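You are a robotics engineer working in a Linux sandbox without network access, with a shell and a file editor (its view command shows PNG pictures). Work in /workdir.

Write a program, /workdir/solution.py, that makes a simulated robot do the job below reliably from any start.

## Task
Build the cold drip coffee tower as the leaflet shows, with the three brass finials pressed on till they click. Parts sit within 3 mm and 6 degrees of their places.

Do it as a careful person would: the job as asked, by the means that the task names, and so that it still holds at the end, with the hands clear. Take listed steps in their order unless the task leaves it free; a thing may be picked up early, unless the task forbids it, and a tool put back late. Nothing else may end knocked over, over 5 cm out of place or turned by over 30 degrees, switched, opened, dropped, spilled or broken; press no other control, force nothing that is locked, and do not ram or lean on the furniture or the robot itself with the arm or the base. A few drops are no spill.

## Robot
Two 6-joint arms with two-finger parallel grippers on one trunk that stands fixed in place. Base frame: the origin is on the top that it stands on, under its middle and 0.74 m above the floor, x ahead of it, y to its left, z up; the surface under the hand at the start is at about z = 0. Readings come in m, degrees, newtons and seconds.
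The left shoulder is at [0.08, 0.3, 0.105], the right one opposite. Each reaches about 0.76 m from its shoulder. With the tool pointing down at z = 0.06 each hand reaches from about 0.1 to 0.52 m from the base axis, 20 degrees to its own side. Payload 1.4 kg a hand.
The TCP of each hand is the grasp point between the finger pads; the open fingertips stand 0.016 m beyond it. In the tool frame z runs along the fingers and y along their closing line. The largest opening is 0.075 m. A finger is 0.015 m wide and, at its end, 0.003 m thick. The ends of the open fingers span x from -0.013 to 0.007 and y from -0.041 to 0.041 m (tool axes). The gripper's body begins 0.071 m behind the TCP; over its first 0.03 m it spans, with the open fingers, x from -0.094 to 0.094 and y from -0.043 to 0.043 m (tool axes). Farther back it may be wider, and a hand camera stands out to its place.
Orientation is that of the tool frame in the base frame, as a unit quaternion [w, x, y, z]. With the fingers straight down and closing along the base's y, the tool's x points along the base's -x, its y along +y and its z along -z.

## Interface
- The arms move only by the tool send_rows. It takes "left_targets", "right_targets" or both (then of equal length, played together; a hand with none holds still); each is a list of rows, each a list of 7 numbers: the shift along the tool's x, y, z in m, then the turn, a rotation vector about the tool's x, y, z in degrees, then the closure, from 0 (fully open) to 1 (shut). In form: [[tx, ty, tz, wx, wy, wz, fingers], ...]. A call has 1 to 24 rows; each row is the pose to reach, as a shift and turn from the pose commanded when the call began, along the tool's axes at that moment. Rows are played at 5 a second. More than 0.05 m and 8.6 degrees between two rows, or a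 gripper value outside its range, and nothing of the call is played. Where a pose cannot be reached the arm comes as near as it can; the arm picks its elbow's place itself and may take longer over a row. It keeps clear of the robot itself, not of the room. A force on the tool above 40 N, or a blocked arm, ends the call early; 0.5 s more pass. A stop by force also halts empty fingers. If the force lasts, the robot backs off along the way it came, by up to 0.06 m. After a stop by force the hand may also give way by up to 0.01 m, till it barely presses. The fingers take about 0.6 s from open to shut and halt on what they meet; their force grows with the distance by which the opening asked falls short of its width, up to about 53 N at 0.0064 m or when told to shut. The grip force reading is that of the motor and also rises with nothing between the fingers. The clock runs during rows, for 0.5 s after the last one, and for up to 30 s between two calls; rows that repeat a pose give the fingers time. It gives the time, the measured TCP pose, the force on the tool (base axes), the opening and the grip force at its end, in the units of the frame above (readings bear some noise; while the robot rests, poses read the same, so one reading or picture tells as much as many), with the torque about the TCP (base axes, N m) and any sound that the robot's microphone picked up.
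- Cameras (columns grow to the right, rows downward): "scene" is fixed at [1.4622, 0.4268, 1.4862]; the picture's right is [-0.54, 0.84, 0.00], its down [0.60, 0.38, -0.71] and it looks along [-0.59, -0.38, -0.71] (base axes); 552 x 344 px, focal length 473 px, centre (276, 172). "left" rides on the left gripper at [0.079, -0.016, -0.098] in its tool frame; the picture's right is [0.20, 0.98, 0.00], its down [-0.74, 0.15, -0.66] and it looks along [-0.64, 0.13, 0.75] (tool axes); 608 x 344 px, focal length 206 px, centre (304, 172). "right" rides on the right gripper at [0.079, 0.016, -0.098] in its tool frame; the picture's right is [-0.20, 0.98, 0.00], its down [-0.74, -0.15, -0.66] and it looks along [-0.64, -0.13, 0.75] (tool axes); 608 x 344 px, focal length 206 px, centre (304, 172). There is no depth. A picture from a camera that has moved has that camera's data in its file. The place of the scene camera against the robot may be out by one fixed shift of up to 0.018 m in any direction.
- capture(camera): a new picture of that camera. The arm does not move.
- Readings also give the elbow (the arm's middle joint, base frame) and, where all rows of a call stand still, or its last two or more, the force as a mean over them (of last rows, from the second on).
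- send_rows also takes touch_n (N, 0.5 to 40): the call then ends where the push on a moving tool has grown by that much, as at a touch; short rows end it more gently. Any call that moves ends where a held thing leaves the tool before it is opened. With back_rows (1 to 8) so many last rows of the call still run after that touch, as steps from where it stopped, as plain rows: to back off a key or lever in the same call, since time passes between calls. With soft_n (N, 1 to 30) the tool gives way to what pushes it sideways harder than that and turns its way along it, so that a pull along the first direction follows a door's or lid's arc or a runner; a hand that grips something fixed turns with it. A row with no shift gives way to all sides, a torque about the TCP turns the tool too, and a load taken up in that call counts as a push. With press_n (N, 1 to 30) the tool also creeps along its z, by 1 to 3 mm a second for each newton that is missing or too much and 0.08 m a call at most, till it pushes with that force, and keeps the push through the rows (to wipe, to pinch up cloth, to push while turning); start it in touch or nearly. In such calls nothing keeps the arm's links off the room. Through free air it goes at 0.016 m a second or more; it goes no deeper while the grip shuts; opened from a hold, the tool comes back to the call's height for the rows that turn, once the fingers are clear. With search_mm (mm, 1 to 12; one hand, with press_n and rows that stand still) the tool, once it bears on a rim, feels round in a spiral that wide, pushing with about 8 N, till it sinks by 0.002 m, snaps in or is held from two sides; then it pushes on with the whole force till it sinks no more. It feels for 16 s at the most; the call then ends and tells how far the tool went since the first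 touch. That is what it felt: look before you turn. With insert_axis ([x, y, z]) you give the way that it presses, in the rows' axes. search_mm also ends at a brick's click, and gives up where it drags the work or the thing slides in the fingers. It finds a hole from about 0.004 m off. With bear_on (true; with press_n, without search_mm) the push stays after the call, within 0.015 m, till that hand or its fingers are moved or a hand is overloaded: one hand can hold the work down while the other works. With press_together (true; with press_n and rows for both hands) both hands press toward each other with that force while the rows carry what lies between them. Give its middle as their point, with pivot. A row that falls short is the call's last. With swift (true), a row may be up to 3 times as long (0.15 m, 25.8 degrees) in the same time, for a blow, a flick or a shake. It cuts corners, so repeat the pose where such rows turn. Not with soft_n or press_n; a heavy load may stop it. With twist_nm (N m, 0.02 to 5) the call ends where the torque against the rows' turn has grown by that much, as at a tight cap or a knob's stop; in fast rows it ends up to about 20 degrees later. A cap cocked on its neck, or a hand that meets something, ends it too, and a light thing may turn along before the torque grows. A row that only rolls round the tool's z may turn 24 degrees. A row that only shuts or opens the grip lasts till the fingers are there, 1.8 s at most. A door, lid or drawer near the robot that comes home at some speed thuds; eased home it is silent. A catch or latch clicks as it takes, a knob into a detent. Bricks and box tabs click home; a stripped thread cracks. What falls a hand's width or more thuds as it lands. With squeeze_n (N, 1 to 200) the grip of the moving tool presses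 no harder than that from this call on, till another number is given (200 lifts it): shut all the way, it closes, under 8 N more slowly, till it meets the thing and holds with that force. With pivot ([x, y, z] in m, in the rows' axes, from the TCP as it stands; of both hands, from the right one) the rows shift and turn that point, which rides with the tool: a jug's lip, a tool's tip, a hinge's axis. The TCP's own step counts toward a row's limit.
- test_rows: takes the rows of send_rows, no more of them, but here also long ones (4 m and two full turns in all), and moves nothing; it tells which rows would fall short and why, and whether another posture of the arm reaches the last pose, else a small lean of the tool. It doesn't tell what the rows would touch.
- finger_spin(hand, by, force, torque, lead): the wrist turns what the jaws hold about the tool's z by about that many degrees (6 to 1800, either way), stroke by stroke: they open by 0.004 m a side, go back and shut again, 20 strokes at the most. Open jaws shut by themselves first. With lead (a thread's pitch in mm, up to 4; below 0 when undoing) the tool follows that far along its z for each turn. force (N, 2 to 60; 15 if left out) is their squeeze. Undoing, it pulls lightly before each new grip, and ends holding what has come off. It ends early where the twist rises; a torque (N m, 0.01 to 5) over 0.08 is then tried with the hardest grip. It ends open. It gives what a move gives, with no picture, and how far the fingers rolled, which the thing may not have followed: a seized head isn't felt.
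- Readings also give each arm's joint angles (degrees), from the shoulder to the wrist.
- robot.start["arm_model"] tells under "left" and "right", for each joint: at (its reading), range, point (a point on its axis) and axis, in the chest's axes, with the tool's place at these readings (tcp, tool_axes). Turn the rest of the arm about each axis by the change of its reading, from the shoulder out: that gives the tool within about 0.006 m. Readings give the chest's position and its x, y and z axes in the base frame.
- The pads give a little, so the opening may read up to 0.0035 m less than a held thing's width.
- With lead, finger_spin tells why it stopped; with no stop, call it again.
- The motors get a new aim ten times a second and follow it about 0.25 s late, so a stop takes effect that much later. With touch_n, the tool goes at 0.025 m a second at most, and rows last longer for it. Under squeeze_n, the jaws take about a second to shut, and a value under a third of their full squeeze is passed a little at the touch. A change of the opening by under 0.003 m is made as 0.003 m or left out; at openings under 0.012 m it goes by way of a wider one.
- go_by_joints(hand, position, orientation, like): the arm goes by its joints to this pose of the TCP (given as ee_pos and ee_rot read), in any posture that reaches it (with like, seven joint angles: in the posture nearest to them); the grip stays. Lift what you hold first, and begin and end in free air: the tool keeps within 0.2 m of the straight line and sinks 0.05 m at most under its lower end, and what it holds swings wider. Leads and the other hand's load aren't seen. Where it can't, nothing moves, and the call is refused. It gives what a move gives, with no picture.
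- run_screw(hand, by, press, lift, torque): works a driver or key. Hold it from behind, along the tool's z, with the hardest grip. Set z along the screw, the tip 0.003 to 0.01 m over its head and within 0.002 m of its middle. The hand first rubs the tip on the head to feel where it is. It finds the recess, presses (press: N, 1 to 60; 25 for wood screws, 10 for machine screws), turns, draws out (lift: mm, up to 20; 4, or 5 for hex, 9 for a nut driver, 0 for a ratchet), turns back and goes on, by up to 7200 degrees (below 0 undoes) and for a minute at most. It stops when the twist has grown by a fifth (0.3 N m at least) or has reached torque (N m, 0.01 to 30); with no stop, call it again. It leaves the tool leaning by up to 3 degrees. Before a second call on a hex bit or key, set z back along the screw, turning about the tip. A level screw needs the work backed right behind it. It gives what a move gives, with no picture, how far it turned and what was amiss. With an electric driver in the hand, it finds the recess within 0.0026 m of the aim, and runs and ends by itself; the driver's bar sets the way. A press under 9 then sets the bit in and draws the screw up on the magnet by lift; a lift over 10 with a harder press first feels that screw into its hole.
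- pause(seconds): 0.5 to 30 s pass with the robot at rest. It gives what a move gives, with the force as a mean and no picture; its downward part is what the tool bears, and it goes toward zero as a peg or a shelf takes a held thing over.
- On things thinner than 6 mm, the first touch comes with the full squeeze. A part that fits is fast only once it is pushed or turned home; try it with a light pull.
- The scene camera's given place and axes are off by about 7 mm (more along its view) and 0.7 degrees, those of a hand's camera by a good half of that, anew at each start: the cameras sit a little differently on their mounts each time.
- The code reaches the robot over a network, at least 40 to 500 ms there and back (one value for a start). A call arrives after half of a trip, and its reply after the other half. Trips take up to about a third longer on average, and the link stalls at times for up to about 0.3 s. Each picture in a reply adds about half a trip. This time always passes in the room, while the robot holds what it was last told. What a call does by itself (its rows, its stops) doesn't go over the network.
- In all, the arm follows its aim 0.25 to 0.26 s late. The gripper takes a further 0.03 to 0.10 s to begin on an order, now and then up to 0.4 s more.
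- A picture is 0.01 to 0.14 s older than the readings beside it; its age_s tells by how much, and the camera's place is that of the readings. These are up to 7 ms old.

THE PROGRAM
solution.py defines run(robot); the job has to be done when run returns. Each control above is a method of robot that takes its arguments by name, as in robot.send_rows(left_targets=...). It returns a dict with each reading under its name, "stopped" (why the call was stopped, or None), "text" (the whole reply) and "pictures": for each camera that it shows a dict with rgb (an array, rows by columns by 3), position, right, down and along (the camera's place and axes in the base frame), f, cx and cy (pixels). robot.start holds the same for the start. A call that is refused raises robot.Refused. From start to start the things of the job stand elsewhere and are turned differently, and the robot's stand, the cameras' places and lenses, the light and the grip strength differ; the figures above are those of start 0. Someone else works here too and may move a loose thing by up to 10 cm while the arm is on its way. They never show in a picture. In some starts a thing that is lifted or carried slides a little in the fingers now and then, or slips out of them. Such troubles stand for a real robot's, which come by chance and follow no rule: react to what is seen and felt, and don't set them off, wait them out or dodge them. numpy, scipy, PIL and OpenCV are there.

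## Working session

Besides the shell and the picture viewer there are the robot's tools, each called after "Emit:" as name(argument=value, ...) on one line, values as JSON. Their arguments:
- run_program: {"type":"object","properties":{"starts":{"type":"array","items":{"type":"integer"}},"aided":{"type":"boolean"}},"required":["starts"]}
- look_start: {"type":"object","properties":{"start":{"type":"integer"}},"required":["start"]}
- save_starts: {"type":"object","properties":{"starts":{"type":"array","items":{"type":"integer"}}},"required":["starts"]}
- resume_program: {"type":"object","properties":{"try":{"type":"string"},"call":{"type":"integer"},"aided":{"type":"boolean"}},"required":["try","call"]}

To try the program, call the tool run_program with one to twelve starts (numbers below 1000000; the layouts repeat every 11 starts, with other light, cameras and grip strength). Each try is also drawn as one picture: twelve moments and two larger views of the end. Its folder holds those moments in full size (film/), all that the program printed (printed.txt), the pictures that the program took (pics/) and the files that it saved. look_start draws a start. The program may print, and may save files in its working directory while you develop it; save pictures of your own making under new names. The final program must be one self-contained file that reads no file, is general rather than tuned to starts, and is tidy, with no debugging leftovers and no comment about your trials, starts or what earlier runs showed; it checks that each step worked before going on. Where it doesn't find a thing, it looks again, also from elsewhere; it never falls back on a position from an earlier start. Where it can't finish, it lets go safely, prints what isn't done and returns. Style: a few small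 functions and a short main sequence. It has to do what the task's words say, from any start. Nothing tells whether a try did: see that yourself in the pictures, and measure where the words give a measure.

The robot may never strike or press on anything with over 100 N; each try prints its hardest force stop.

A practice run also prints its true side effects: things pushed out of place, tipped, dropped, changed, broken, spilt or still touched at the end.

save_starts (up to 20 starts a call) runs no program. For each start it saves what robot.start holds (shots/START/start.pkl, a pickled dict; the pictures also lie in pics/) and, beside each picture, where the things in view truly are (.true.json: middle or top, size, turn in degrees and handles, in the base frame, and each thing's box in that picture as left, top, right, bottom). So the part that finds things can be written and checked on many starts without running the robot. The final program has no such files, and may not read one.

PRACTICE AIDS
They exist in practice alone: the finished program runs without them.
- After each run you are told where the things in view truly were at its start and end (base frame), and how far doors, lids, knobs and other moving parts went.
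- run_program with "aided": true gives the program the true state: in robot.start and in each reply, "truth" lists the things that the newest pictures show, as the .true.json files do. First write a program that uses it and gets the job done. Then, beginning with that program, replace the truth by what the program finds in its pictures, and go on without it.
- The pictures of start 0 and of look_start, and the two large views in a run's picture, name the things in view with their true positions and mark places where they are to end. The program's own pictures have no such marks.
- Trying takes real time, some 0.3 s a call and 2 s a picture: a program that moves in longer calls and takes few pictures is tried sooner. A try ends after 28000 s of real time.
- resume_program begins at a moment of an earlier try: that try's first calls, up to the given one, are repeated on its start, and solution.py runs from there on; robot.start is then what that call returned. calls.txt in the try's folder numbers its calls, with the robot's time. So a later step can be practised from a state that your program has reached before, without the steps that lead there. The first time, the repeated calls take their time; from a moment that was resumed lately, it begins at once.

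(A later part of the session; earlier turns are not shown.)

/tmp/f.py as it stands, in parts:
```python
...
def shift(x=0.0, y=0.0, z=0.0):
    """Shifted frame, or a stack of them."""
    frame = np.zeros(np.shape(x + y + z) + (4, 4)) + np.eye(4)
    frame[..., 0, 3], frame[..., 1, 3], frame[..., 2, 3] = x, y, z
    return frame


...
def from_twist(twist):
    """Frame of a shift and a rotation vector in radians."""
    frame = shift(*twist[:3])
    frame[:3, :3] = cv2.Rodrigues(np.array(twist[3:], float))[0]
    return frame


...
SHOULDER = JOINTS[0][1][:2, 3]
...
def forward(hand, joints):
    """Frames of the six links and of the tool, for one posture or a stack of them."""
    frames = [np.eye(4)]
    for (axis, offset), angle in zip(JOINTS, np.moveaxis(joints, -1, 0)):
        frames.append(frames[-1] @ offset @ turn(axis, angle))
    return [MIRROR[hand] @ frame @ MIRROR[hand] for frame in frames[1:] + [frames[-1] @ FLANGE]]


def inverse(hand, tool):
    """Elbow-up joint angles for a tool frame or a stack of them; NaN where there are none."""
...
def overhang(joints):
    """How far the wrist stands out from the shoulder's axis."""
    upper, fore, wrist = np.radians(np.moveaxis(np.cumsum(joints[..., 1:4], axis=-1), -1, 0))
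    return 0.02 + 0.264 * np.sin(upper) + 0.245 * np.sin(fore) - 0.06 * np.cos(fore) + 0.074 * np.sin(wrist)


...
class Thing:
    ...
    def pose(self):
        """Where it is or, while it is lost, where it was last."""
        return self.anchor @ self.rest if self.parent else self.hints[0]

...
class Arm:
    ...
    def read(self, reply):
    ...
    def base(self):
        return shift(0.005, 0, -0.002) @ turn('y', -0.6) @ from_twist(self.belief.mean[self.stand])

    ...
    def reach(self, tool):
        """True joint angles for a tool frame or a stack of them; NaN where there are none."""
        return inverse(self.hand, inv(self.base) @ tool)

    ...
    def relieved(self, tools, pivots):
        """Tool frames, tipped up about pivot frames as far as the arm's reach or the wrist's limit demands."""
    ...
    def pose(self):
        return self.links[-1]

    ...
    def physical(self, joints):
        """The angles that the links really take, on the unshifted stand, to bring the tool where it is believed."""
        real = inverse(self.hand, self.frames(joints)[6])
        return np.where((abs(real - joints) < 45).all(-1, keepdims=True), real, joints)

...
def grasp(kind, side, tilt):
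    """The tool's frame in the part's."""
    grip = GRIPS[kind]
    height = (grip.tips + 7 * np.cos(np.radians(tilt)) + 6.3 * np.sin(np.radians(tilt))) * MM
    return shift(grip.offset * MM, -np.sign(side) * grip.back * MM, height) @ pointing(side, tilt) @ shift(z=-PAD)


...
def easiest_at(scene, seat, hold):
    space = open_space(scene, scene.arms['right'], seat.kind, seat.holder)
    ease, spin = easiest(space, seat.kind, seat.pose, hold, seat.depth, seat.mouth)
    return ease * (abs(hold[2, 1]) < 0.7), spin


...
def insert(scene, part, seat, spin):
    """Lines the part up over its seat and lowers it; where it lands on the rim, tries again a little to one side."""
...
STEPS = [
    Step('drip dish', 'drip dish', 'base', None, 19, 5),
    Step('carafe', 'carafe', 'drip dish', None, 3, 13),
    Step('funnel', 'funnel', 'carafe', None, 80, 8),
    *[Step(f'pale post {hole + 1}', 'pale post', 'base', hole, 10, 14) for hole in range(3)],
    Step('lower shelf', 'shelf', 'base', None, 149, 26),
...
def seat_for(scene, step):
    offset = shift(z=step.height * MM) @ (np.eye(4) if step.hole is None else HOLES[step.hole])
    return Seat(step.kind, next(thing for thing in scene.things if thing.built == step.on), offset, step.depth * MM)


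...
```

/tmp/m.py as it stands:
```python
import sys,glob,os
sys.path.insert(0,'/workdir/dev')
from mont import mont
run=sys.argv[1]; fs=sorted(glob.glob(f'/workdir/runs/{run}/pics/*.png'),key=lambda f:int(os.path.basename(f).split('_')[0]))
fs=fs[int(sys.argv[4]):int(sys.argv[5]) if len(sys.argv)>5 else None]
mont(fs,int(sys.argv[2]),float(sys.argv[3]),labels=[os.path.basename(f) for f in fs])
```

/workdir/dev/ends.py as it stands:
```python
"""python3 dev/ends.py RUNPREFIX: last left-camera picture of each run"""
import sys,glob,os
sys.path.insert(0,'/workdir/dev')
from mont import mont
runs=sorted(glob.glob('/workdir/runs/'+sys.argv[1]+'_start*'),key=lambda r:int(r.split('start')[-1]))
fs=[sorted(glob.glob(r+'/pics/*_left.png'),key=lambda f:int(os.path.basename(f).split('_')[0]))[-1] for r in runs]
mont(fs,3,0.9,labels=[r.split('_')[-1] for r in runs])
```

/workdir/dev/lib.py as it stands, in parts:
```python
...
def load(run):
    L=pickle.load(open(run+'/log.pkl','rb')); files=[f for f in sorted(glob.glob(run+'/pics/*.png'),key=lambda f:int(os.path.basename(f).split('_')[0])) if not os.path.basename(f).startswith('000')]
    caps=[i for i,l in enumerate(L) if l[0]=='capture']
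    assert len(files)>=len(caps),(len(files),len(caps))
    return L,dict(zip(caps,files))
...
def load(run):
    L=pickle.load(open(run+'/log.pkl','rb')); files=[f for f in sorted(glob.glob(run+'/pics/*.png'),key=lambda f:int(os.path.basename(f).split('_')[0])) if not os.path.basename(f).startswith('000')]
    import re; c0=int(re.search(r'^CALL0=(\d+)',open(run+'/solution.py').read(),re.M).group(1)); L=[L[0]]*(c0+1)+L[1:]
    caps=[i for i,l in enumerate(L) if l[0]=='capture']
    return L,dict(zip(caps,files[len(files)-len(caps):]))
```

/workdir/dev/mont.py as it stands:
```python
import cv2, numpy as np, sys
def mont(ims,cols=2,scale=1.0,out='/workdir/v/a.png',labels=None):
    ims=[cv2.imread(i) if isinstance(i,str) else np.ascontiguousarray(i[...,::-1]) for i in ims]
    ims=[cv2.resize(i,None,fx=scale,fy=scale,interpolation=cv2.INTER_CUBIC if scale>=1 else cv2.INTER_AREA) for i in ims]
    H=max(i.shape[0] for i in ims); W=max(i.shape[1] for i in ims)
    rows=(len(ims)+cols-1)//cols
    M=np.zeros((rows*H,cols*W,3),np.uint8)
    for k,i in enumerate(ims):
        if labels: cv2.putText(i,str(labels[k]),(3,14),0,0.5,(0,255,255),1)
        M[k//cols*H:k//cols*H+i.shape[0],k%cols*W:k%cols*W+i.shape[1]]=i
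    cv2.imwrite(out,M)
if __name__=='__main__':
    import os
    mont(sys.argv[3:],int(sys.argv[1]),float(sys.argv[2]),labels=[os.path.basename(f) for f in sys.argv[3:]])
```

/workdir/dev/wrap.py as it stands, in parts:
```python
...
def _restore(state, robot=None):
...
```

```bash
cd /workdir; cut -c1-220 runs/067_start111/say.txt; python3 dev/ends.py 067
```

```text
[669 0s 17r] STEP globe
[671 1156s 20r] choose globe [54.      1.1037  0.8689] [0.3982 0.1055 0.    ] 0
[676 1169s 24r] pick [0.57 0.57] [ 11.4 -10.7  24.8 -27.4 -33.1  -6.1]
[680 1173s 26r] pick [0.69 0.69] [ 0.8  0.8 14.7  1.3 -0.2  3.4]
[686 1180s 29r] closed 0.0478 [-2.9  1.3  2.5 13.1 -0.4 -1.4]
[688 1182s 31r] lifted 0.0478 0.58 [ -1.    0.2   0.8  -3.9 -19.6   9.8]
[693 1196s 43r] hover [0.48 0.76 0.74 0.59] [-1.9 -5.8 42.1] 1.1 sd [0.4 0.4 0.2] lag [ 0.3  0.3 -1.  -1.3  0.1 -0.1]
[694 1201s 45r] resting 9.7 [-0.  -0.2 -0.3 -2.  -0.2 -0.2]
[695 1202s 46r] resting 9.7 [-0.  -0.2 -0.3 -2.  -0.2 -0.2]
[696 1203s 47r] resting 9.7 [-0.  -0.2 -0.3 -2.  -0.2 -0.2]
[698 1206s 48r] resting 10.4 [-0.1  0.3 -0.9 -1.7 -0.1 -0. ]
[699 1207s 49r] resting 10.4 [-0.1  0.3 -0.9 -1.7 -0.1 -0. ]
[700 1208s 50r] resting 10.4 [-0.1  0.3 -0.9 -1.7 -0.1 -0. ]
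[703 1210s 53r] near [0.33 0.61 0.64 0.43] [-1.3  0.3 18.9] 0.9 sd [0.3 0.3 0.2] lag [-0.1  0.3 -0.9 -1.7 -0.1 -0. ]
[704 1212s 54r] resting 9.0 [-0.3  0.3 -1.1 -1.1 -0.2 -0.3]
[705 1214s 55r] resting 9.0 [-0.4  0.3 -1.1 -1.1 -0.3 -0.3]
[706 1215s 55r] resting 9.0 [-0.4  0.3 -1.1 -1.1 -0.3 -0.3]
[708 1217s 57r] resting 7.4 [-0.1  0.2 -0.8 -1.  -0.5 -0.1]
[709 1219s 58r] resting 7.4 [-0.1  0.2 -0.8 -1.  -0.5 -0.1]
[710 1220s 58r] resting 7.4 [-0.1  0.2 -0.8 -1.  -0.5 -0.1]
[712 1222s 60r] resting 8.9 [-0.2  0.4 -1.  -1.2 -0.6 -0.2]
[713 1223s 61r] resting 9.7 [-0.3  0.5 -1.1 -1.3 -0.5 -0.2]
[714 1225s 61r] resting 9.7 [-0.3  0.5 -1.1 -1.3 -0.5 -0.2]
[717 1226s 64r] near [0.34 0.39 0.58 0.63] [-1.8 -2.2 17.5] 0.7 sd [0.2 0.3 0.2] lag [-0.3  0.5 -1.1 -1.3 -0.5 -0.2]
[718 1229s 65r] resting 10.2 [-0.9  0.2 -0.9 -1.6 -1.  -0.5]
[719 1230s 66r] resting 10.1 [-0.8  0.2 -0.9 -1.6 -1.  -0.5]
[720 1232s 67r] resting 10.1 [-0.8  0.2 -0.9 -1.6 -1.  -0.5]
[722 1234s 68r] resting 8.0 [-0.2 -0.1 -0.1 -1.8 -0.4  0.1]
[723 1235s 69r] resting 8.0 [-0.2 -0.1 -0.1 -1.8 -0.4  0.1]
[724 1236s 70r] resting 8.0 [-0.2 -0.1 -0.1 -1.8 -0.4  0.1]
[726 1239s 71r] resting 8.9 [-0.1 -0.1 -0.1 -2.  -0.2  0. ]
[727 1240s 72r] resting 8.9 [-0.1 -0.1 -0.1 -2.  -0.2  0. ]
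[728 1241s 72r] resting 8.9 [-0.1 -0.1 -0.1 -2.  -0.2  0. ]
[731 1243s 75r] slide? [0.51 0.43 0.53 0.49 0.4  0.48 0.05 0.2 ] 0.6
[731 1243s 75r] near [0.31 0.61 0.66 0.45] [ 0.8 -0.5 20.4] 0.5 sd [0.3 0.3 0.2] lag [-0.1 -0.1 -0.1 -2.  -0.2  0. ]
[734 1247s 82r] slide? [0.5  0.51 0.51 0.48 0.36 0.45 0.14 0.23] 2.3
[734 1247s 83r] down [0.37 0.62 0.5  0.67] [-1.8 -1.4  0.5] 0.2 sd [0.3 0.3 0.2] lag [ 0.3 -0.   0.1 -1.8  0.4  0.1]
[739 1255s 88r] after [0.12 0.78 0.5  0.65] [-0.2  0.4  0.7] 0.3 sd [0.3 0.4 0.2] lag [ 0.1  0.1 -0.2  0.1  0.1 -0. ]
[739 1255s 88r] STEP lid
[740 1262s 90r] choose lid [50.      1.1674  0.7404] [0.1963 0.1311 0.    ] 0
[744 1270s 94r] pick [0.78 0.78] [ 1.3 -4.2 30.4  1.1  1.4 -4.4]
[746 1272s 95r] pick [0.84 0.84] [ 0.9 -0.2  9.4  1.9 -1.6 -3.5]
[748 1275s 96r] closed 0.0537 [-1.1  1.2  0.1  3.  -3.7  9.1]
[750 1277s 98r] lifted 0.0537 0.72 [-0.3 -0.  -0.1 -6.9 10.1  7.8]
[756 1293s 108r] hover [0.75 0.67 0.74 0.94] [ 0.9  1.7 30.3] 5.5 sd [0.4 0.3 0.2] lag [ 0.3  0.3 -0.7 -0.2  0.2  0. ]
[761 1297s 112r] near [0.62 0.84 0.65 0.67] [-0.   1.2 10.1] 1.5 sd [0.3 0.2 0.2] lag [-0.3 -0.  -0.2 -0.5 -0.2 -0.4]
[766 1302s 116r] slide? [0.68 0.67 0.68 0.66 0.19 0.34 0.14 0.3 ] -1.6
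[766 1302s 117r] near [0.71 0.72 0.63 0.68] [-0.9 -0.4  9.7] 3.5 sd [0.3 0.2 0.2] lag [ 0.2  0.3 -0.7 -0.2  0.2 -0. ]
[771 1307s 121r] slide? [0.61 0.43 0.45 0.67 0.16 0.29 0.28 0.34] 2.5
[771 1307s 121r] near [0.75 0.86 0.58 0.71] [1.  0.1 6.6] 0.9 sd [0.3 0.2 0.2] lag [ 0.7  0.6 -1.2 -0.   0.6  0.4]
[774 1310s 125r] down [0.54 0.86 0.68 0.57] [-0.5 -0.6  0.4] 1.0 sd [0.3 0.2 0.2] lag [ 0.7  0.2 -0.5 -0.3  0.7  0.3]
[778 1315s 130r] after [0.72 0.97 0.65 0.59] [-0.7 -0.6  0.2] 0.6 sd [0.3 0.2 0.2] lag [-0.2  0.2 -0.3  0.  -0.1 -0.1]
[778 1315s 130r] STEP needle
[780 1324s 133r] choose needle [87.      1.1849  0.3107] [ 0.1042 -0.6866  0.0035] 2
[784 1336s 138r] pick [ nan 0.67] [ 0.8  1.1 35.4  1.3 -4.4 10.5]
[786 1338s 139r] pick [ nan 0.74] [ 0.3  0.7 14.2 -1.1  4.8  3. ]
[788 1341s 140r] closed 0.0189 [-0.3  0.9  0.1  0.9  3.6 -3.9]
[790 1345s 142r] rise 30.1 0.9 [-1.2, -0.7, -2.0]
[792 1346s 144r] lifted 0.0189 0.69 [ 0.3  0.  -0.5  0.4  4.4 -3. ]
[798 1363s 154r] hover [ nan 0.67 0.8  0.59] [  0.6   5.7 129.1] 2.5 sd [0.4 2.5 0.6] lag [-0.1  0.7 -1.5  0.5 -0.2 -0.3]
[803 1368s 158r] near [ nan 0.63 0.85 0.53] [ -0.3   0.6 108.1] 0.8 sd [0.4 2.2 0.5] lag [-0.   0.1 -0.  -1.1 -0.   0.5]
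[806 1372s 161r] slide? [0.57 0.56 0.5  0.61 0.15 0.22 0.19 0.17] 0.2
[806 1372s 161r] near2 [ nan 0.65 0.81 0.65] [ -1.    1.1 108.8] 1.0 sd [0.4 1.8 0.5] lag [-0.   0.1 -0.  -1.1 -0.   0.4]
[811 1377s 165r] near [ nan 0.65 0.82 0.7 ] [  1.2   1.  109.2] 0.5 sd [0.4 1.9 0.4] lag [ 0.2  0.4 -0.7 -0.1  0.1 -0.3]
[814 1382s 169r] near2 [ nan 0.7  0.91 0.76] [ -0.6   1.7 109.9] 1.0 sd [0.4 0.5 0.4] lag [ 0.2  0.4 -0.7 -0.1  0.1 -0.3]
[819 1388s 173r] near [ nan 0.61 0.89 0.74] [ -1.5  -2.9 105.8] 0.3 sd [0.7 0.6 0.4] lag [ 1.2 -0.3  0.7 -3.4  1.   2.3]
[822 1391s 178r] down [ nan 0.63 0.9  0.75] [ 0.   1.3 95.7] 0.9 sd [1.  0.9 0.5] lag [ 1.2 -0.3  0.5 -2.6  1.   2.1]
[825 1395s 186r] slide? [0.58 0.53 0.44 0.63 0.41 0.56 0.16 0.26] 3.0
[825 1395s 186r] down [0.34 0.75 0.93 0.77] [-0.1 -1.1 65.3] 2.3 sd [1.3 1.1 0.3] lag [ 0.9 -0.1 -0.1 -1.5  0.8  1. ]
[829 1404s 204r] down [0.19 0.55 0.14 0.43] [14.8 -6.9 22.8] 3.8 sd [1.2 1.2 0.6] lag [ 1.3 -1.1  1.6 -4.3  2.3  4. ]
[839 1427s 242r] near [ nan 0.74 0.87 0.8 ] [  6.9  11.9 103.4] 2.5 sd [0.4 2.  0.4] lag [ 1.  -0.1  0.2 -1.3  0.8  1.1]
[843 1438s 249r] near2 [ nan 0.77 0.94 0.78] [  5.4  11.1 103.4] 2.4 sd [0.6 0.8 0.4] lag [ 1.  -0.1  0.3 -1.6  0.8  1.2]
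[848 1444s 253r] near [ nan 0.74 0.88 0.77] [ -0.1   2.2 107.3] 0.1 sd [0.7 0.8 0.4] lag [ 0.7 -0.1 -0.  -1.1  0.4  0.7]
[853 1448s 256r] near [ nan 0.75 0.94 0.73] [ -1.    2.  107.5] 0.3 sd [0.7 0.8 0.4] lag [ 1.2  0.1 -0.4 -1.4  1.2  1. ]
[856 1451s 262r] down [ nan 0.71 0.86 0.83] [-1.8  1.7 92.6] 0.4 sd [0.9 1.1 0.4] lag [-0.   0.7 -1.4  0.8 -0.1 -0.6]
[859 1456s 268r] down [0.73 0.69 0.98 0.59] [-1.1  0.1 63.8] 0.9 sd [0.4 0.3 0.3] lag [ 0.7 -0.7  0.7 -3.1  0.4  2.6]
[862 1460s 279r] down [0.85 0.57 0.82 0.86] [-0.3  0.8 31.2] 0.2 sd [0.3 0.2 0.2] lag [ 0.3  0.1 -0.2  0.1 -0.1 -0.5]
[865 1465s 291r] down [0.74 0.57 0.77 0.83] [ 1.1 -0.9 -0.5] 0.6 sd [0.4 0.4 0.3] lag [ 0.9 -0.2  0.9 -2.4  0.2  1.8]
[869 1469s 296r] after [0.83 0.7  0.88 0.87] [ 0.8 -0.3  0.4] 0.7 sd [0.3 0.2 0.2] lag [ 0.3  0.4 -0.6  0.5  0.3 -0.6]
```

View /workdir/v/a.png

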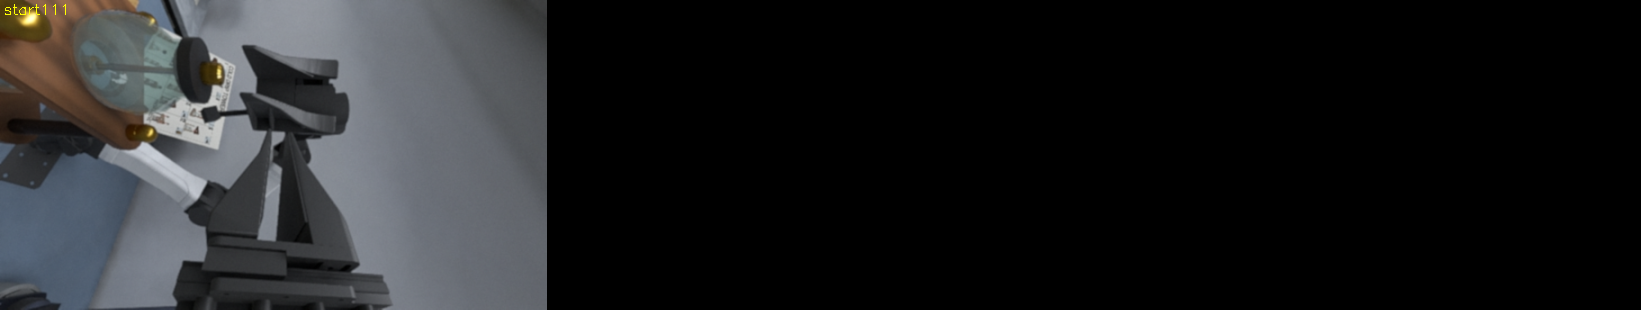

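```bash
cd /workdir; cat > /tmp/q9.py <<'E'
import sys; sys.path.insert(0,'/workdir/dev')
from lib import *
from lib import _restore
def J(r,h='right'): return np.array(r[h+'_joint angles'])[[0,1,3,4,5,6]]
run,c0,lo,hi=sys.argv[1],*map(int,sys.argv[2:5])
L=pickle.load(open(f'runs/{run}/log.pkl','rb')); a=None
for c in range(lo,hi+1):
    name,kw,r=L[c-c0]
    f=glob.glob(f'runs/{run}/snap/{c:03d}_*.pkl')
    if f:
        a=_restore(pickle.load(open(f[0],'rb'))).arms['right']; C=forward('right',a.command)[6]
    if 'right_targets' not in kw or a is None: continue
    T=np.array([C@from_twist(np.r_[x[:3],np.radians(x[3:6])]) for x in kw['right_targets']]); C=T[-1]
    a.read(r); cmd=inverse('right',T[-1]); real=a.physical(a.true_joints)
    print(c,len(T),'cmd',cmd.round(1),'read',a.joints,'real',real.round(1),'oh',round(1000*overhang(a.joints)),round(1000*overhang(a.true_joints)),round(1000*overhang(real)),(a.pose[:3,3]*1000).round(0),r['right_ft_force'],'SHORT' if 'short' in r['text'] else '')
E
OMP_NUM_THREADS=1 python3 /tmp/q9.py 067_start111 669 797 869; python3 /tmp/m.py 067_start111 3 0.85 -30 -18
```

```text
799 3 cmd [-40.3 -23.9  51.7  71.8  21.5 -18.6] read [-40.7 -23.9  51.7  73.2  21.3 -19.2] real [-28.9 -27.1  62.2  65.3  33.1  -9.3] oh 47 40 64 [ 258. -255.  501.] [0.6, 0.5, 1.8] 
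800 1 cmd [-39.9 -24.1  52.8  70.   21.6 -17.6] read [-39.9 -24.4  53.3  70.9  21.6 -17.7] real [-28.9 -27.1  63.1  64.   32.6  -8.5] oh 50 43 68 [ 261. -255.  502.] [-1.5, -1.4, 0.9] 
801 1 cmd [-40.4 -23.4  52.1  70.7  21.3 -18.4] read [-40.4 -23.5  52.1  71.8  21.3 -18.9] real [-29.6 -26.4  62.1  64.6  32.1  -9.5] oh 52 46 70 [ 263. -257.  503.] [0.4, 0.3, -1.6] 
807 5 cmd [-45.1 -24.3  53.3  71.6  17.4 -19.3] read [-45.2 -24.   52.8  73.4  17.  -20.5] real [-32.5 -28.3  65.6  63.1  29.7  -9. ] oh 50 44 68 [ 260. -260.  497.] [-0.6, -0.6, 2.2] 
808 1 cmd [-44.7 -24.3  53.4  70.7  18.  -18.5] read [-45.1 -24.4  53.7  70.9  17.8 -18.2] real [-32.7 -28.2  65.6  62.   30.3  -7.8] oh 51 45 69 [ 262. -263.  499.] [-0.9, -0.4, 1.5] 
809 1 cmd [-44.7 -23.8  52.7  71.8  17.7 -19.4] read [-44.9 -24.2  53.4  71.9  17.6 -19.1] real [-32.6 -28.2  65.6  62.5  30.   -8.3] oh 52 45 69 [ 262. -262.  498.] [-0.4, -0.2, 0.7] 
815 10 cmd [-49.7 -22.2  50.6  77.5  12.7 -24. ] read [-50.1 -21.9  50.1  79.7  12.7 -25.4] real [-35.2 -28.7  66.4  62.8  27.6  -9.1] oh 55 45 68 [ 259. -264.  496.] [-1.1, -0.8, 2.2] 
816 1 cmd [-49.3 -22.9  51.7  75.9  12.6 -22.9] read [-49.8 -22.6  51.3  77.1  12.4 -23.5] real [-35.1 -28.9  66.8  61.5  27.2  -8.2] oh 55 45 69 [ 260. -263.  498.] [-0.7, 0.1, -2.1] 
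817 1 cmd [-49.2 -22.9  51.7  76.5  13.  -23.5] read [-50.4 -22.6  51.   79.9  12.  -25.8] real [-34.9 -29.6  67.6  62.1  27.5  -8.6] oh 53 43 66 [ 257. -262.  494.] [-0.5, -0.5, 0.2] 
820 5 cmd [-48.9 -27.5  61.6  69.8  12.9 -22.1] read [-50.1 -27.2  61.1  72.4  11.9 -24.2] real [-34.2 -32.5  74.6  57.2  27.9  -8.3] oh 57 47 71 [ 262. -263.  481.] [-1.4, -0.6, 3.0] 
823 12 cmd [-50.4 -34.7  76.1  65.2  12.1 -24.1] read [-51.3 -34.6  76.2  66.7  11.3 -25.1] real [-34.7 -39.1  88.1  50.7  27.9  -7.9] oh 58 48 72 [ 262. -265.  447.] [-1.2, -2.2, -0.5] 
826 24 cmd [-57.7 -38.7  86.   72.3  12.1 -37.4] read [-58.9 -38.3  85.1  74.8  10.  -39.4] real [-38.3 -45.4  99.2  48.5  29.4 -11. ] oh 57 45 67 [ 261. -279.  406.] [0.5, 1.2, 0.8] 
827 5 cmd [-58.2 -38.5  86.1  74.3  12.1 -39.8] read [-59.5 -37.4  84.5  78.6   9.8 -43.8] real [-39.  -45.3  99.5  49.4  28.7 -12.4] oh 58 46 68 [ 260. -280.  403.] [-0.6, 0.0, 1.1] 
830 4 cmd [-59.5 -37.4  84.5  78.6  12.1 -43.8] read [-60.8 -36.7  83.1  82.5  10.2 -46.8] real [-38.7 -45.5  98.7  50.7  30.1 -12.7] oh 56 42 63 [ 258. -280.  404.] [-0.6, -0.4, 0.8] 
831 1 cmd [-59.4 -36.5  82.7  79.1  12.2 -43.2] read [-60.7 -35.1  81.2  84.9  10.6 -47.8] real [-39.7 -44.2  97.   52.7  29.1 -13.2] oh 59 45 66 [ 258. -282.  405.] [1.0, 0.8, -3.1] 
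832 3 cmd [-59.4 -37.7  82.6  76.9  12.1 -41.7] read [-60.1 -37.4  82.1  79.3  10.7 -42.8] real [-36.9 -45.3  97.   50.8  32.1 -12.1] oh 51 37 60 [ 257. -278.  411.] [-0.7, -0.6, 0.6] 
835 22 cmd [-52.7 -28.5  63.8  62.9  12.1 -16.7] read [-53.4 -28.1  63.   63.6  11.5 -16.1] real [-37.3 -32.   73.9  53.1  27.6  -4.5] oh 60 50 73 [ 267. -274.  494.] [0.9, 0.2, 1.6] 
836 3 cmd [-52.4 -29.5  63.7  64.7  12.1 -18.7] read [-53.9 -29.3  62.8  67.   10.7 -20.2] real [-34.6 -33.9  75.   54.1  30.   -6.5] oh 49 38 62 [ 260. -266.  490.] [-1.0, -1.0, 1.8] 
837 3 cmd [-51.7 -28.7  64.3  62.6  12.1 -16.1] read [-52.7 -28.6  64.1  63.9  11.3 -17.2] real [-36.8 -32.5  75.1  52.9  27.2  -5. ] oh 60 50 73 [ 266. -272.  490.] [1.8, 1.4, -2.1] 
844 11 cmd [-48.1 -22.8  51.7  76.4  15.2 -23.1] read [-49.1 -21.9  50.1  79.7  14.7 -25.2] real [-33.8 -28.3  65.6  63.8  29.2  -9.7] oh 55 44 68 [ 260. -263.  495.] [1.0, 0.1, 2.4] 
845 1 cmd [-48.  -24.   53.7  74.1  14.3 -22.2] read [-49.2 -23.3  52.8  76.4  13.6 -24. ] real [-34.  -29.2  67.3  61.4  28.2  -9. ] oh 55 45 69 [ 260. -262.  496.] [2.4, 0.2, -1.6] 
846 1 cmd [-47.9 -23.3  52.7  75.3  14.7 -22.7] read [-48.6 -23.2  52.7  76.4  14.3 -23.4] real [-33.7 -28.9  67.   61.9  28.6  -8.9] oh 56 45 69 [ 261. -262.  496.] [0.5, 1.0, -1.9] 
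849 1 cmd [-47.8 -23.4  52.5  74.9  14.8 -22.2] read [-48.9 -22.8  51.3  78.3  14.  -24.3] real [-32.9 -29.2  66.6  62.5  29.2  -8.9] oh 53 41 65 [ 258. -259.  496.] [-0.3, -1.0, 0.8] 
850 1 cmd [-47.5 -23.7  53.7  73.7  15.  -21.4] read [-48.8 -23.8  54.   75.   13.8 -22.7] real [-33.7 -29.5  68.   60.7  28.3  -8.3] oh 56 45 69 [ 261. -261.  495.] [0.7, 0.1, 2.9] 
851 1 cmd [-47.3 -23.1  52.5  74.7  15.3 -21.9] read [-48.5 -23.2  52.9  76.1  14.1 -22.9] real [-33.5 -29.   67.2  61.6  28.4  -8.4] oh 56 45 69 [ 260. -261.  496.] [-0.4, 0.3, -1.5] 
854 6 cmd [-47.  -28.7  62.6  69.1  15.9 -21.2] read [-47.  -29.4  64.   68.3  16.  -20.6] real [-31.6 -33.3  75.   57.3  31.1  -8.3] oh 52 41 66 [ 260. -260.  480.] [-0.2, 0.6, -3.8] 
857 11 cmd [-48.7 -35.1  75.9  64.6  14.1 -23.4] read [-49.4 -34.4  75.2  67.7  13.7 -26. ] real [-33.3 -38.6  86.2  53.   29.3  -9.6] oh 56 44 68 [ 260. -262.  448.] [0.6, -0.6, -1.3] 
860 11 cmd [-44.2 -42.6  89.6  54.4  18.9 -19.4] read [-44.5 -42.7  89.8  54.3  19.  -18.9] real [-29.3 -44.3  97.1  46.3  34.   -8.2] oh 52 42 67 [ 263. -260.  420.] [0.1, 0.1, -0.5] 
863 11 cmd [-44.5 -47.5 100.1  50.5  17.6 -21.1] read [-45.4 -47.3  99.2  52.9  17.4 -22.9] real [-30.  -48.8 106.5  42.5  32.1  -9.5] oh 53 44 69 [ 262. -259.  388.] [1.5, -0.1, 2.0] 
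866 2 cmd [-44.5 -47.5 100.1  50.5  17.6 -21.1] read [-45.8 -47.4  99.7  52.7  16.6 -23. ] real [-30.3 -49.1 107.1  42.   31.9  -9.5] oh 54 44 69 [ 262. -259.  387.] [0.7, 0.2, -0.2] 
867 6 cmd [-43.5 -41.1  88.   55.4  18.6 -19.9] read [-43.8 -41.5  88.6  54.9  18.3 -19.3] real [-30.  -43.1  95.8  46.7  32.   -8.3] oh 56 46 71 [ 264. -259.  424.] [0.4, 0.0, -2.4] 
```

View /workdir/v/a.png

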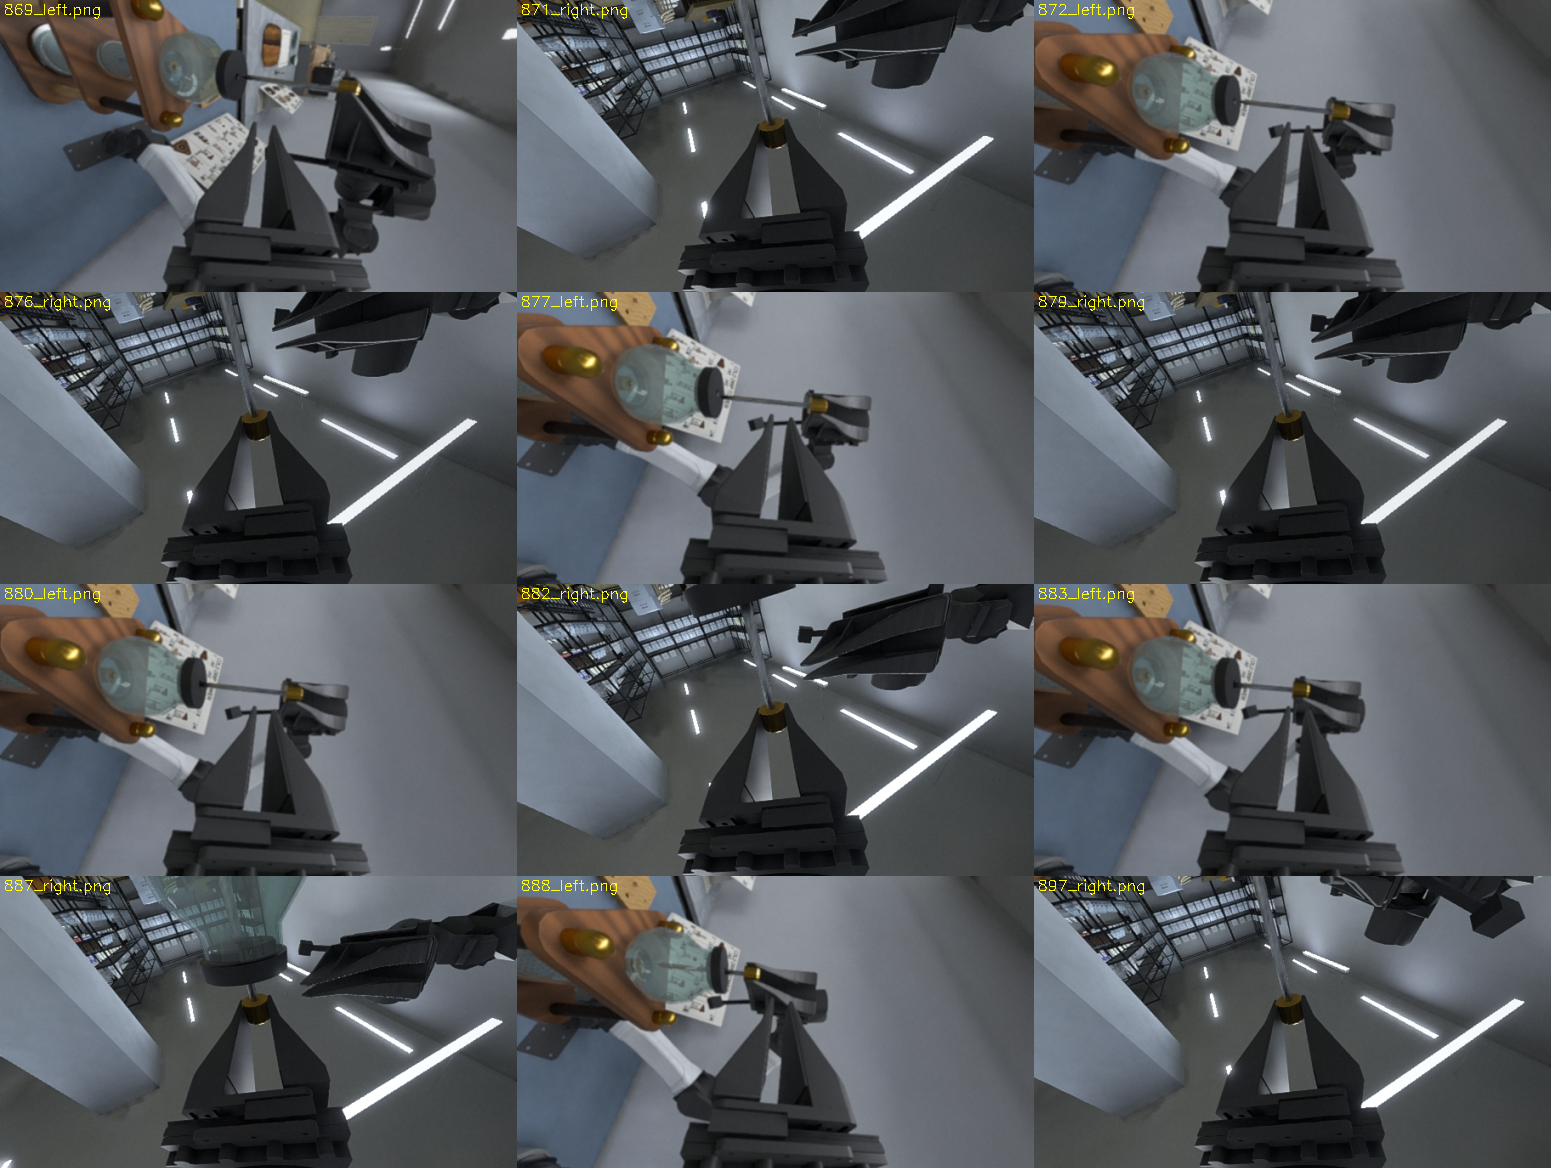

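```bash
cd /workdir; cat > /tmp/q10.py <<'E'
import sys; sys.path.insert(0,'/workdir/dev')
from lib import *
from lib import _restore
for f in sorted(glob.glob('runs/0[3-6]*/snap/step19_*.pkl')):
    try: sc=_restore(pickle.load(open(f,'rb')))
    except Exception as e: continue
    a=sc.arms['right']
    try: seat=seat_for(sc,STEPS[19])
    except Exception: continue
    D=norm(seat.pose[:2,3]-SHOULDER)
    if D>0.25: continue
    hold=grasp('needle',90,87); e,spin=easiest_at(sc,seat,hold)
    T=shift(z=np.array([0,0.108,0.137]))@seat.pose@spin@hold; R=a.relieved(T,T); j=a.reach(R); rd=j-a.true_joints+a.joints; re=a.physical(j)
    print(f.split('/')[1],'D',round(D*1000),'stand',(a.base[:3,3]*1000).round(0),'ease',round(e,2),'J5',rd[:,4].round(0),'J4',rd[:,3].round(0),'oh',(overhang(rd)*1000).round(0),(overhang(j)*1000).round(0),(overhang(re)*1000).round(0),'relief',np.degrees(norm((R-T)[:,:3,2],axis=1)).round(1))
E
OMP_NUM_THREADS=1 python3 /tmp/q10.py; grep -n "def spins" -A12 src/*.py
```

```text
031_start47 D 236 stand [-6.  1.  1.] ease 0.67 J5 [79. 79. 79.] J4 [36. 55. 63.] oh [76. 77. 77.] [81. 83. 84.] [66. 66. 66.] relief [0. 0. 0.]
031_start52 D 233 stand [14.  1. -2.] ease 0.61 J5 [41. 41. 41.] J4 [35. 54. 61.] oh [70. 71. 71.] [70. 71. 72.] [78. 78. 78.] relief [0. 0. 0.]
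035_start53 D 231 stand [ 6. -5. -1.] ease 0.62 J5 [49. 49. 49.] J4 [36. 55. 62.] oh [72. 74. 74.] [72. 73. 73.] [75. 75. 75.] relief [0. 0. 0.]
035_start55 D 233 stand [23.  2. -7.] ease 0.62 J5 [22. 22. 22.] J4 [35. 55. 63.] oh [80. 81. 82.] [76. 77. 77.] [93. 93. 93.] relief [0. 0. 0.]
035_start56 D 216 stand [36.  1. -1.] ease 0.27 J5 [166. 165. 165.] J4 [48. 67. 77.] oh [46. 48. 49.] [43. 45. 46.] [54. 54. 54.] relief [0. 0. 0.]
035_start58 D 233 stand [-7. -7. -0.] ease 0.65 J5 [88. 88. 88.] J4 [36. 55. 62.] oh [73. 74. 75.] [78. 81. 81.] [60. 60. 60.] relief [0. 0. 0.]
035_start59 D 236 stand [17. -3. -2.] ease 0.61 J5 [44. 45. 45.] J4 [33. 52. 59.] oh [68. 69. 69.] [72. 75. 75.] [80. 80. 80.] relief [0. 0. 0.]
035_start60 D 237 stand [22. -4.  0.] ease 0.63 J5 [39. 41. 41.] J4 [36. 55. 63.] oh [68. 68. 68.] [73. 74. 75.] [89. 89. 89.] relief [0. 0. 0.]
036_start63 D 245 stand [14. -5. -4.] ease 0.62 J5 [55. 55. 55.] J4 [32. 51. 59.] oh [72. 73. 73.] [72. 73. 73.] [84. 84. 84.] relief [0. 0. 0.]
036_start64 D 233 stand [ 2. -2.  0.] ease 0.64 J5 [53. 54. 54.] J4 [35. 54. 61.] oh [73. 74. 74.] [74. 75. 76.] [73. 73. 73.] relief [0. 0. 0.]
036_start75 D 232 stand [ 1. -0.  3.] ease 0.66 J5 [51. 52. 52.] J4 [35. 54. 61.] oh [73. 73. 73.] [77. 78. 78.] [74. 74. 74.] relief [0. 0. 0.]
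036_start78 D 222 stand [40. -1. -1.] ease 0.17 J5 [15. 17. 18.] J4 [47. 65. 74.] oh [38. 37. 37.] [36. 35. 34.] [72. 72. 72.] relief [0. 0. 0.]
037_start78 D 222 stand [40. -1. -1.] ease 0.17 J5 [15. 17. 18.] J4 [47. 65. 74.] oh [38. 37. 37.] [36. 35. 34.] [72. 72. 72.] relief [0. 0. 0.]
038_start78 D 222 stand [40. -1. -1.] ease 0.17 J5 [15. 17. 18.] J4 [47. 65. 74.] oh [38. 37. 37.] [36. 35. 34.] [72. 72. 72.] relief [0. 0. 0.]
039_start78 D 222 stand [40. -1. -1.] ease 0.17 J5 [15. 17. 18.] J4 [47. 65. 74.] oh [38. 37. 37.] [36. 35. 34.] [72. 72. 72.] relief [0. 0. 0.]
044_start63 D 244 stand [14. -1. -7.] ease 0.64 J5 [53. 52. 52.] J4 [33. 52. 60.] oh [77. 79. 80.] [74. 76. 76.] [81. 81. 81.] relief [0. 0. 0.]
045_start85 D 238 stand [12. -5. -2.] ease 0.64 J5 [48. 48. 48.] J4 [32. 51. 58.] oh [73. 74. 74.] [74. 75. 76.] [81. 81. 81.] relief [0. 0. 0.]
045_start86 D 243 stand [ 6. -5.  3.] ease 0.64 J5 [89. 89. 89.] J4 [35. 54. 61.] oh [70. 70. 70.] [72. 74. 74.] [73. 73. 73.] relief [0. 0. 0.]
045_start88 D 232 stand [19. -2. -6.] ease 0.62 J5 [25. 25. 25.] J4 [34. 54. 63.] oh [79. 80. 80.] [77. 78. 78.] [93. 93. 93.] relief [0. 0. 0.]
045_start89 D 230 stand [34.  3. -1.] ease 0.54 J5 [15. 16. 17.] J4 [43. 62. 71.] oh [67. 66. 66.] [67. 66. 66.] [95. 95. 95.] relief [0. 0. 0.]
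045_start91 D 244 stand [-7. -2.  1.] ease 0.66 J5 [88. 88. 88.] J4 [34. 53. 61.] oh [84. 86. 86.] [89. 91. 92.] [73. 73. 73.] relief [0. 0. 0.]
045_start92 D 244 stand [17.  1. -2.] ease 0.63 J5 [67. 67. 67.] J4 [33. 52. 59.] oh [64. 65. 65.] [70. 73. 74.] [77. 77. 77.] relief [0. 0. 0.]
049_start100 D 220 stand [40. -3. -1.] ease 0.31 J5 [166. 165. 165.] J4 [49. 69. 79.] oh [46. 47. 48.] [46. 48. 49.] [59. 59. 59.] relief [0. 0. 0.]
050_start100 D 220 stand [40. -3. -1.] ease 0.31 J5 [166. 165. 165.] J4 [49. 69. 79.] oh [46. 47. 48.] [46. 48. 49.] [59. 59. 59.] relief [0. 0. 0.]
052_start100 D 220 stand [40. -3. -1.] ease 0.31 J5 [166. 165. 165.] J4 [49. 69. 79.] oh [46. 47. 48.] [46. 48. 49.] [59. 59. 59.] relief [0. 0. 0.]
053_start100 D 220 stand [40. -3. -1.] ease 0.31 J5 [166. 165. 165.] J4 [49. 69. 79.] oh [46. 47. 48.] [46. 48. 49.] [59. 59. 59.] relief [0. 0. 0.]
055_start100 D 220 stand [40. -3. -1.] ease 0.31 J5 [166. 165. 165.] J4 [49. 69. 79.] oh [46. 47. 48.] [46. 48. 49.] [59. 59. 59.] relief [0. 0. 0.]
056_start100 D 220 stand [40. -3. -1.] ease 0.31 J5 [166. 165. 165.] J4 [49. 69. 79.] oh [46. 47. 48.] [46. 48. 49.] [59. 59. 59.] relief [0. 0. 0.]
058_start100 D 220 stand [40. -3. -1.] ease 0.31 J5 [166. 165. 165.] J4 [49. 69. 79.] oh [46. 47. 48.] [46. 48. 49.] [59. 59. 59.] relief [0. 0. 0.]
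059_start100 D 220 stand [40. -3. -1.] ease 0.31 J5 [166. 165. 165.] J4 [49. 69. 79.] oh [46. 47. 48.] [46. 48. 49.] [59. 59. 59.] relief [0. 0. 0.]
060_start104 D 239 stand [20. -1. -1.] ease 0.64 J5 [138. 137. 137.] J4 [34. 53. 61.] oh [69. 70. 71.] [72. 75. 75.] [79. 79. 79.] relief [0. 0. 0.]
060_start106 D 230 stand [12.  4. -3.] ease 0.64 J5 [42. 42. 42.] J4 [36. 55. 62.] oh [69. 71. 71.] [73. 76. 76.] [73. 73. 73.] relief [0. 0. 0.]
060_start107 D 235 stand [12. -3. -2.] ease 0.62 J5 [42. 42. 42.] J4 [33. 52. 59.] oh [73. 74. 75.] [74. 75. 76.] [81. 81. 81.] relief [0. 0. 0.]
060_start108 D 226 stand [ 4. -5. -1.] ease 0.62 J5 [40. 40. 40.] J4 [36. 55. 62.] oh [72. 73. 73.] [73. 74. 74.] [76. 76. 76.] relief [0. 0. 0.]
060_start110 D 236 stand [21. -2. -6.] ease 0.62 J5 [29. 29. 29.] J4 [32. 52. 60.] oh [79. 81. 82.] [75. 76. 76.] [92. 92. 92.] relief [0. 0. 0.]
060_start122 D 221 stand [36.  4. -0.] ease 0.34 J5 [166. 166. 166.] J4 [46. 66. 76.] oh [50. 51. 51.] [49. 51. 51.] [64. 64. 64.] relief [0. 0. 0.]
060_start133 D 220 stand [37.  4.  0.] ease 0.26 J5 [14. 16. 16.] J4 [48. 66. 75.] oh [46. 45. 45.] [43. 42. 42.] [73. 73. 73.] relief [0. 0. 0.]
067_start111 D 213 stand [31.  4. -0.] ease 0.24 J5 [16. 19. 20.] J4 [46. 64. 72.] oh [41. 40. 40.] [41. 41. 41.] [64. 64. 64.] relief [0. 0. 0.]
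src/p7_finding.py:10:def spins(kind):
src/p7_finding.py-11-    """The turns about its axis that leave a thing looking the same; in finer steps where the wrist is cramped."""
src/p7_finding.py-12-    return turn('z', np.arange(0, 360, SYMMETRY.get(kind, {'needle': 2, 'finial': 5}.get(kind, 15))))
src/p7_finding.py-13-
src/p7_finding.py-14-
src/p7_finding.py-15-@functools.lru_cache(maxsize=None)
src/p7_finding.py-16-def rests(kind):
src/p7_finding.py-17-    """The frames in which a thing stays put on a level top, the most upright first."""
src/p7_finding.py-18-    if kind in SYMMETRY:
src/p7_finding.py-19-        return [np.eye(4)]
src/p7_finding.py-20-    shape, found = SHAPES[kind], []
src/p7_finding.py-21-    hull = ConvexHull(shape.corners[:, ::2])
src/p7_finding.py-22-    for (x, z, offset), ends in zip(hull.equations, hull.points[hull.simplices]):
```

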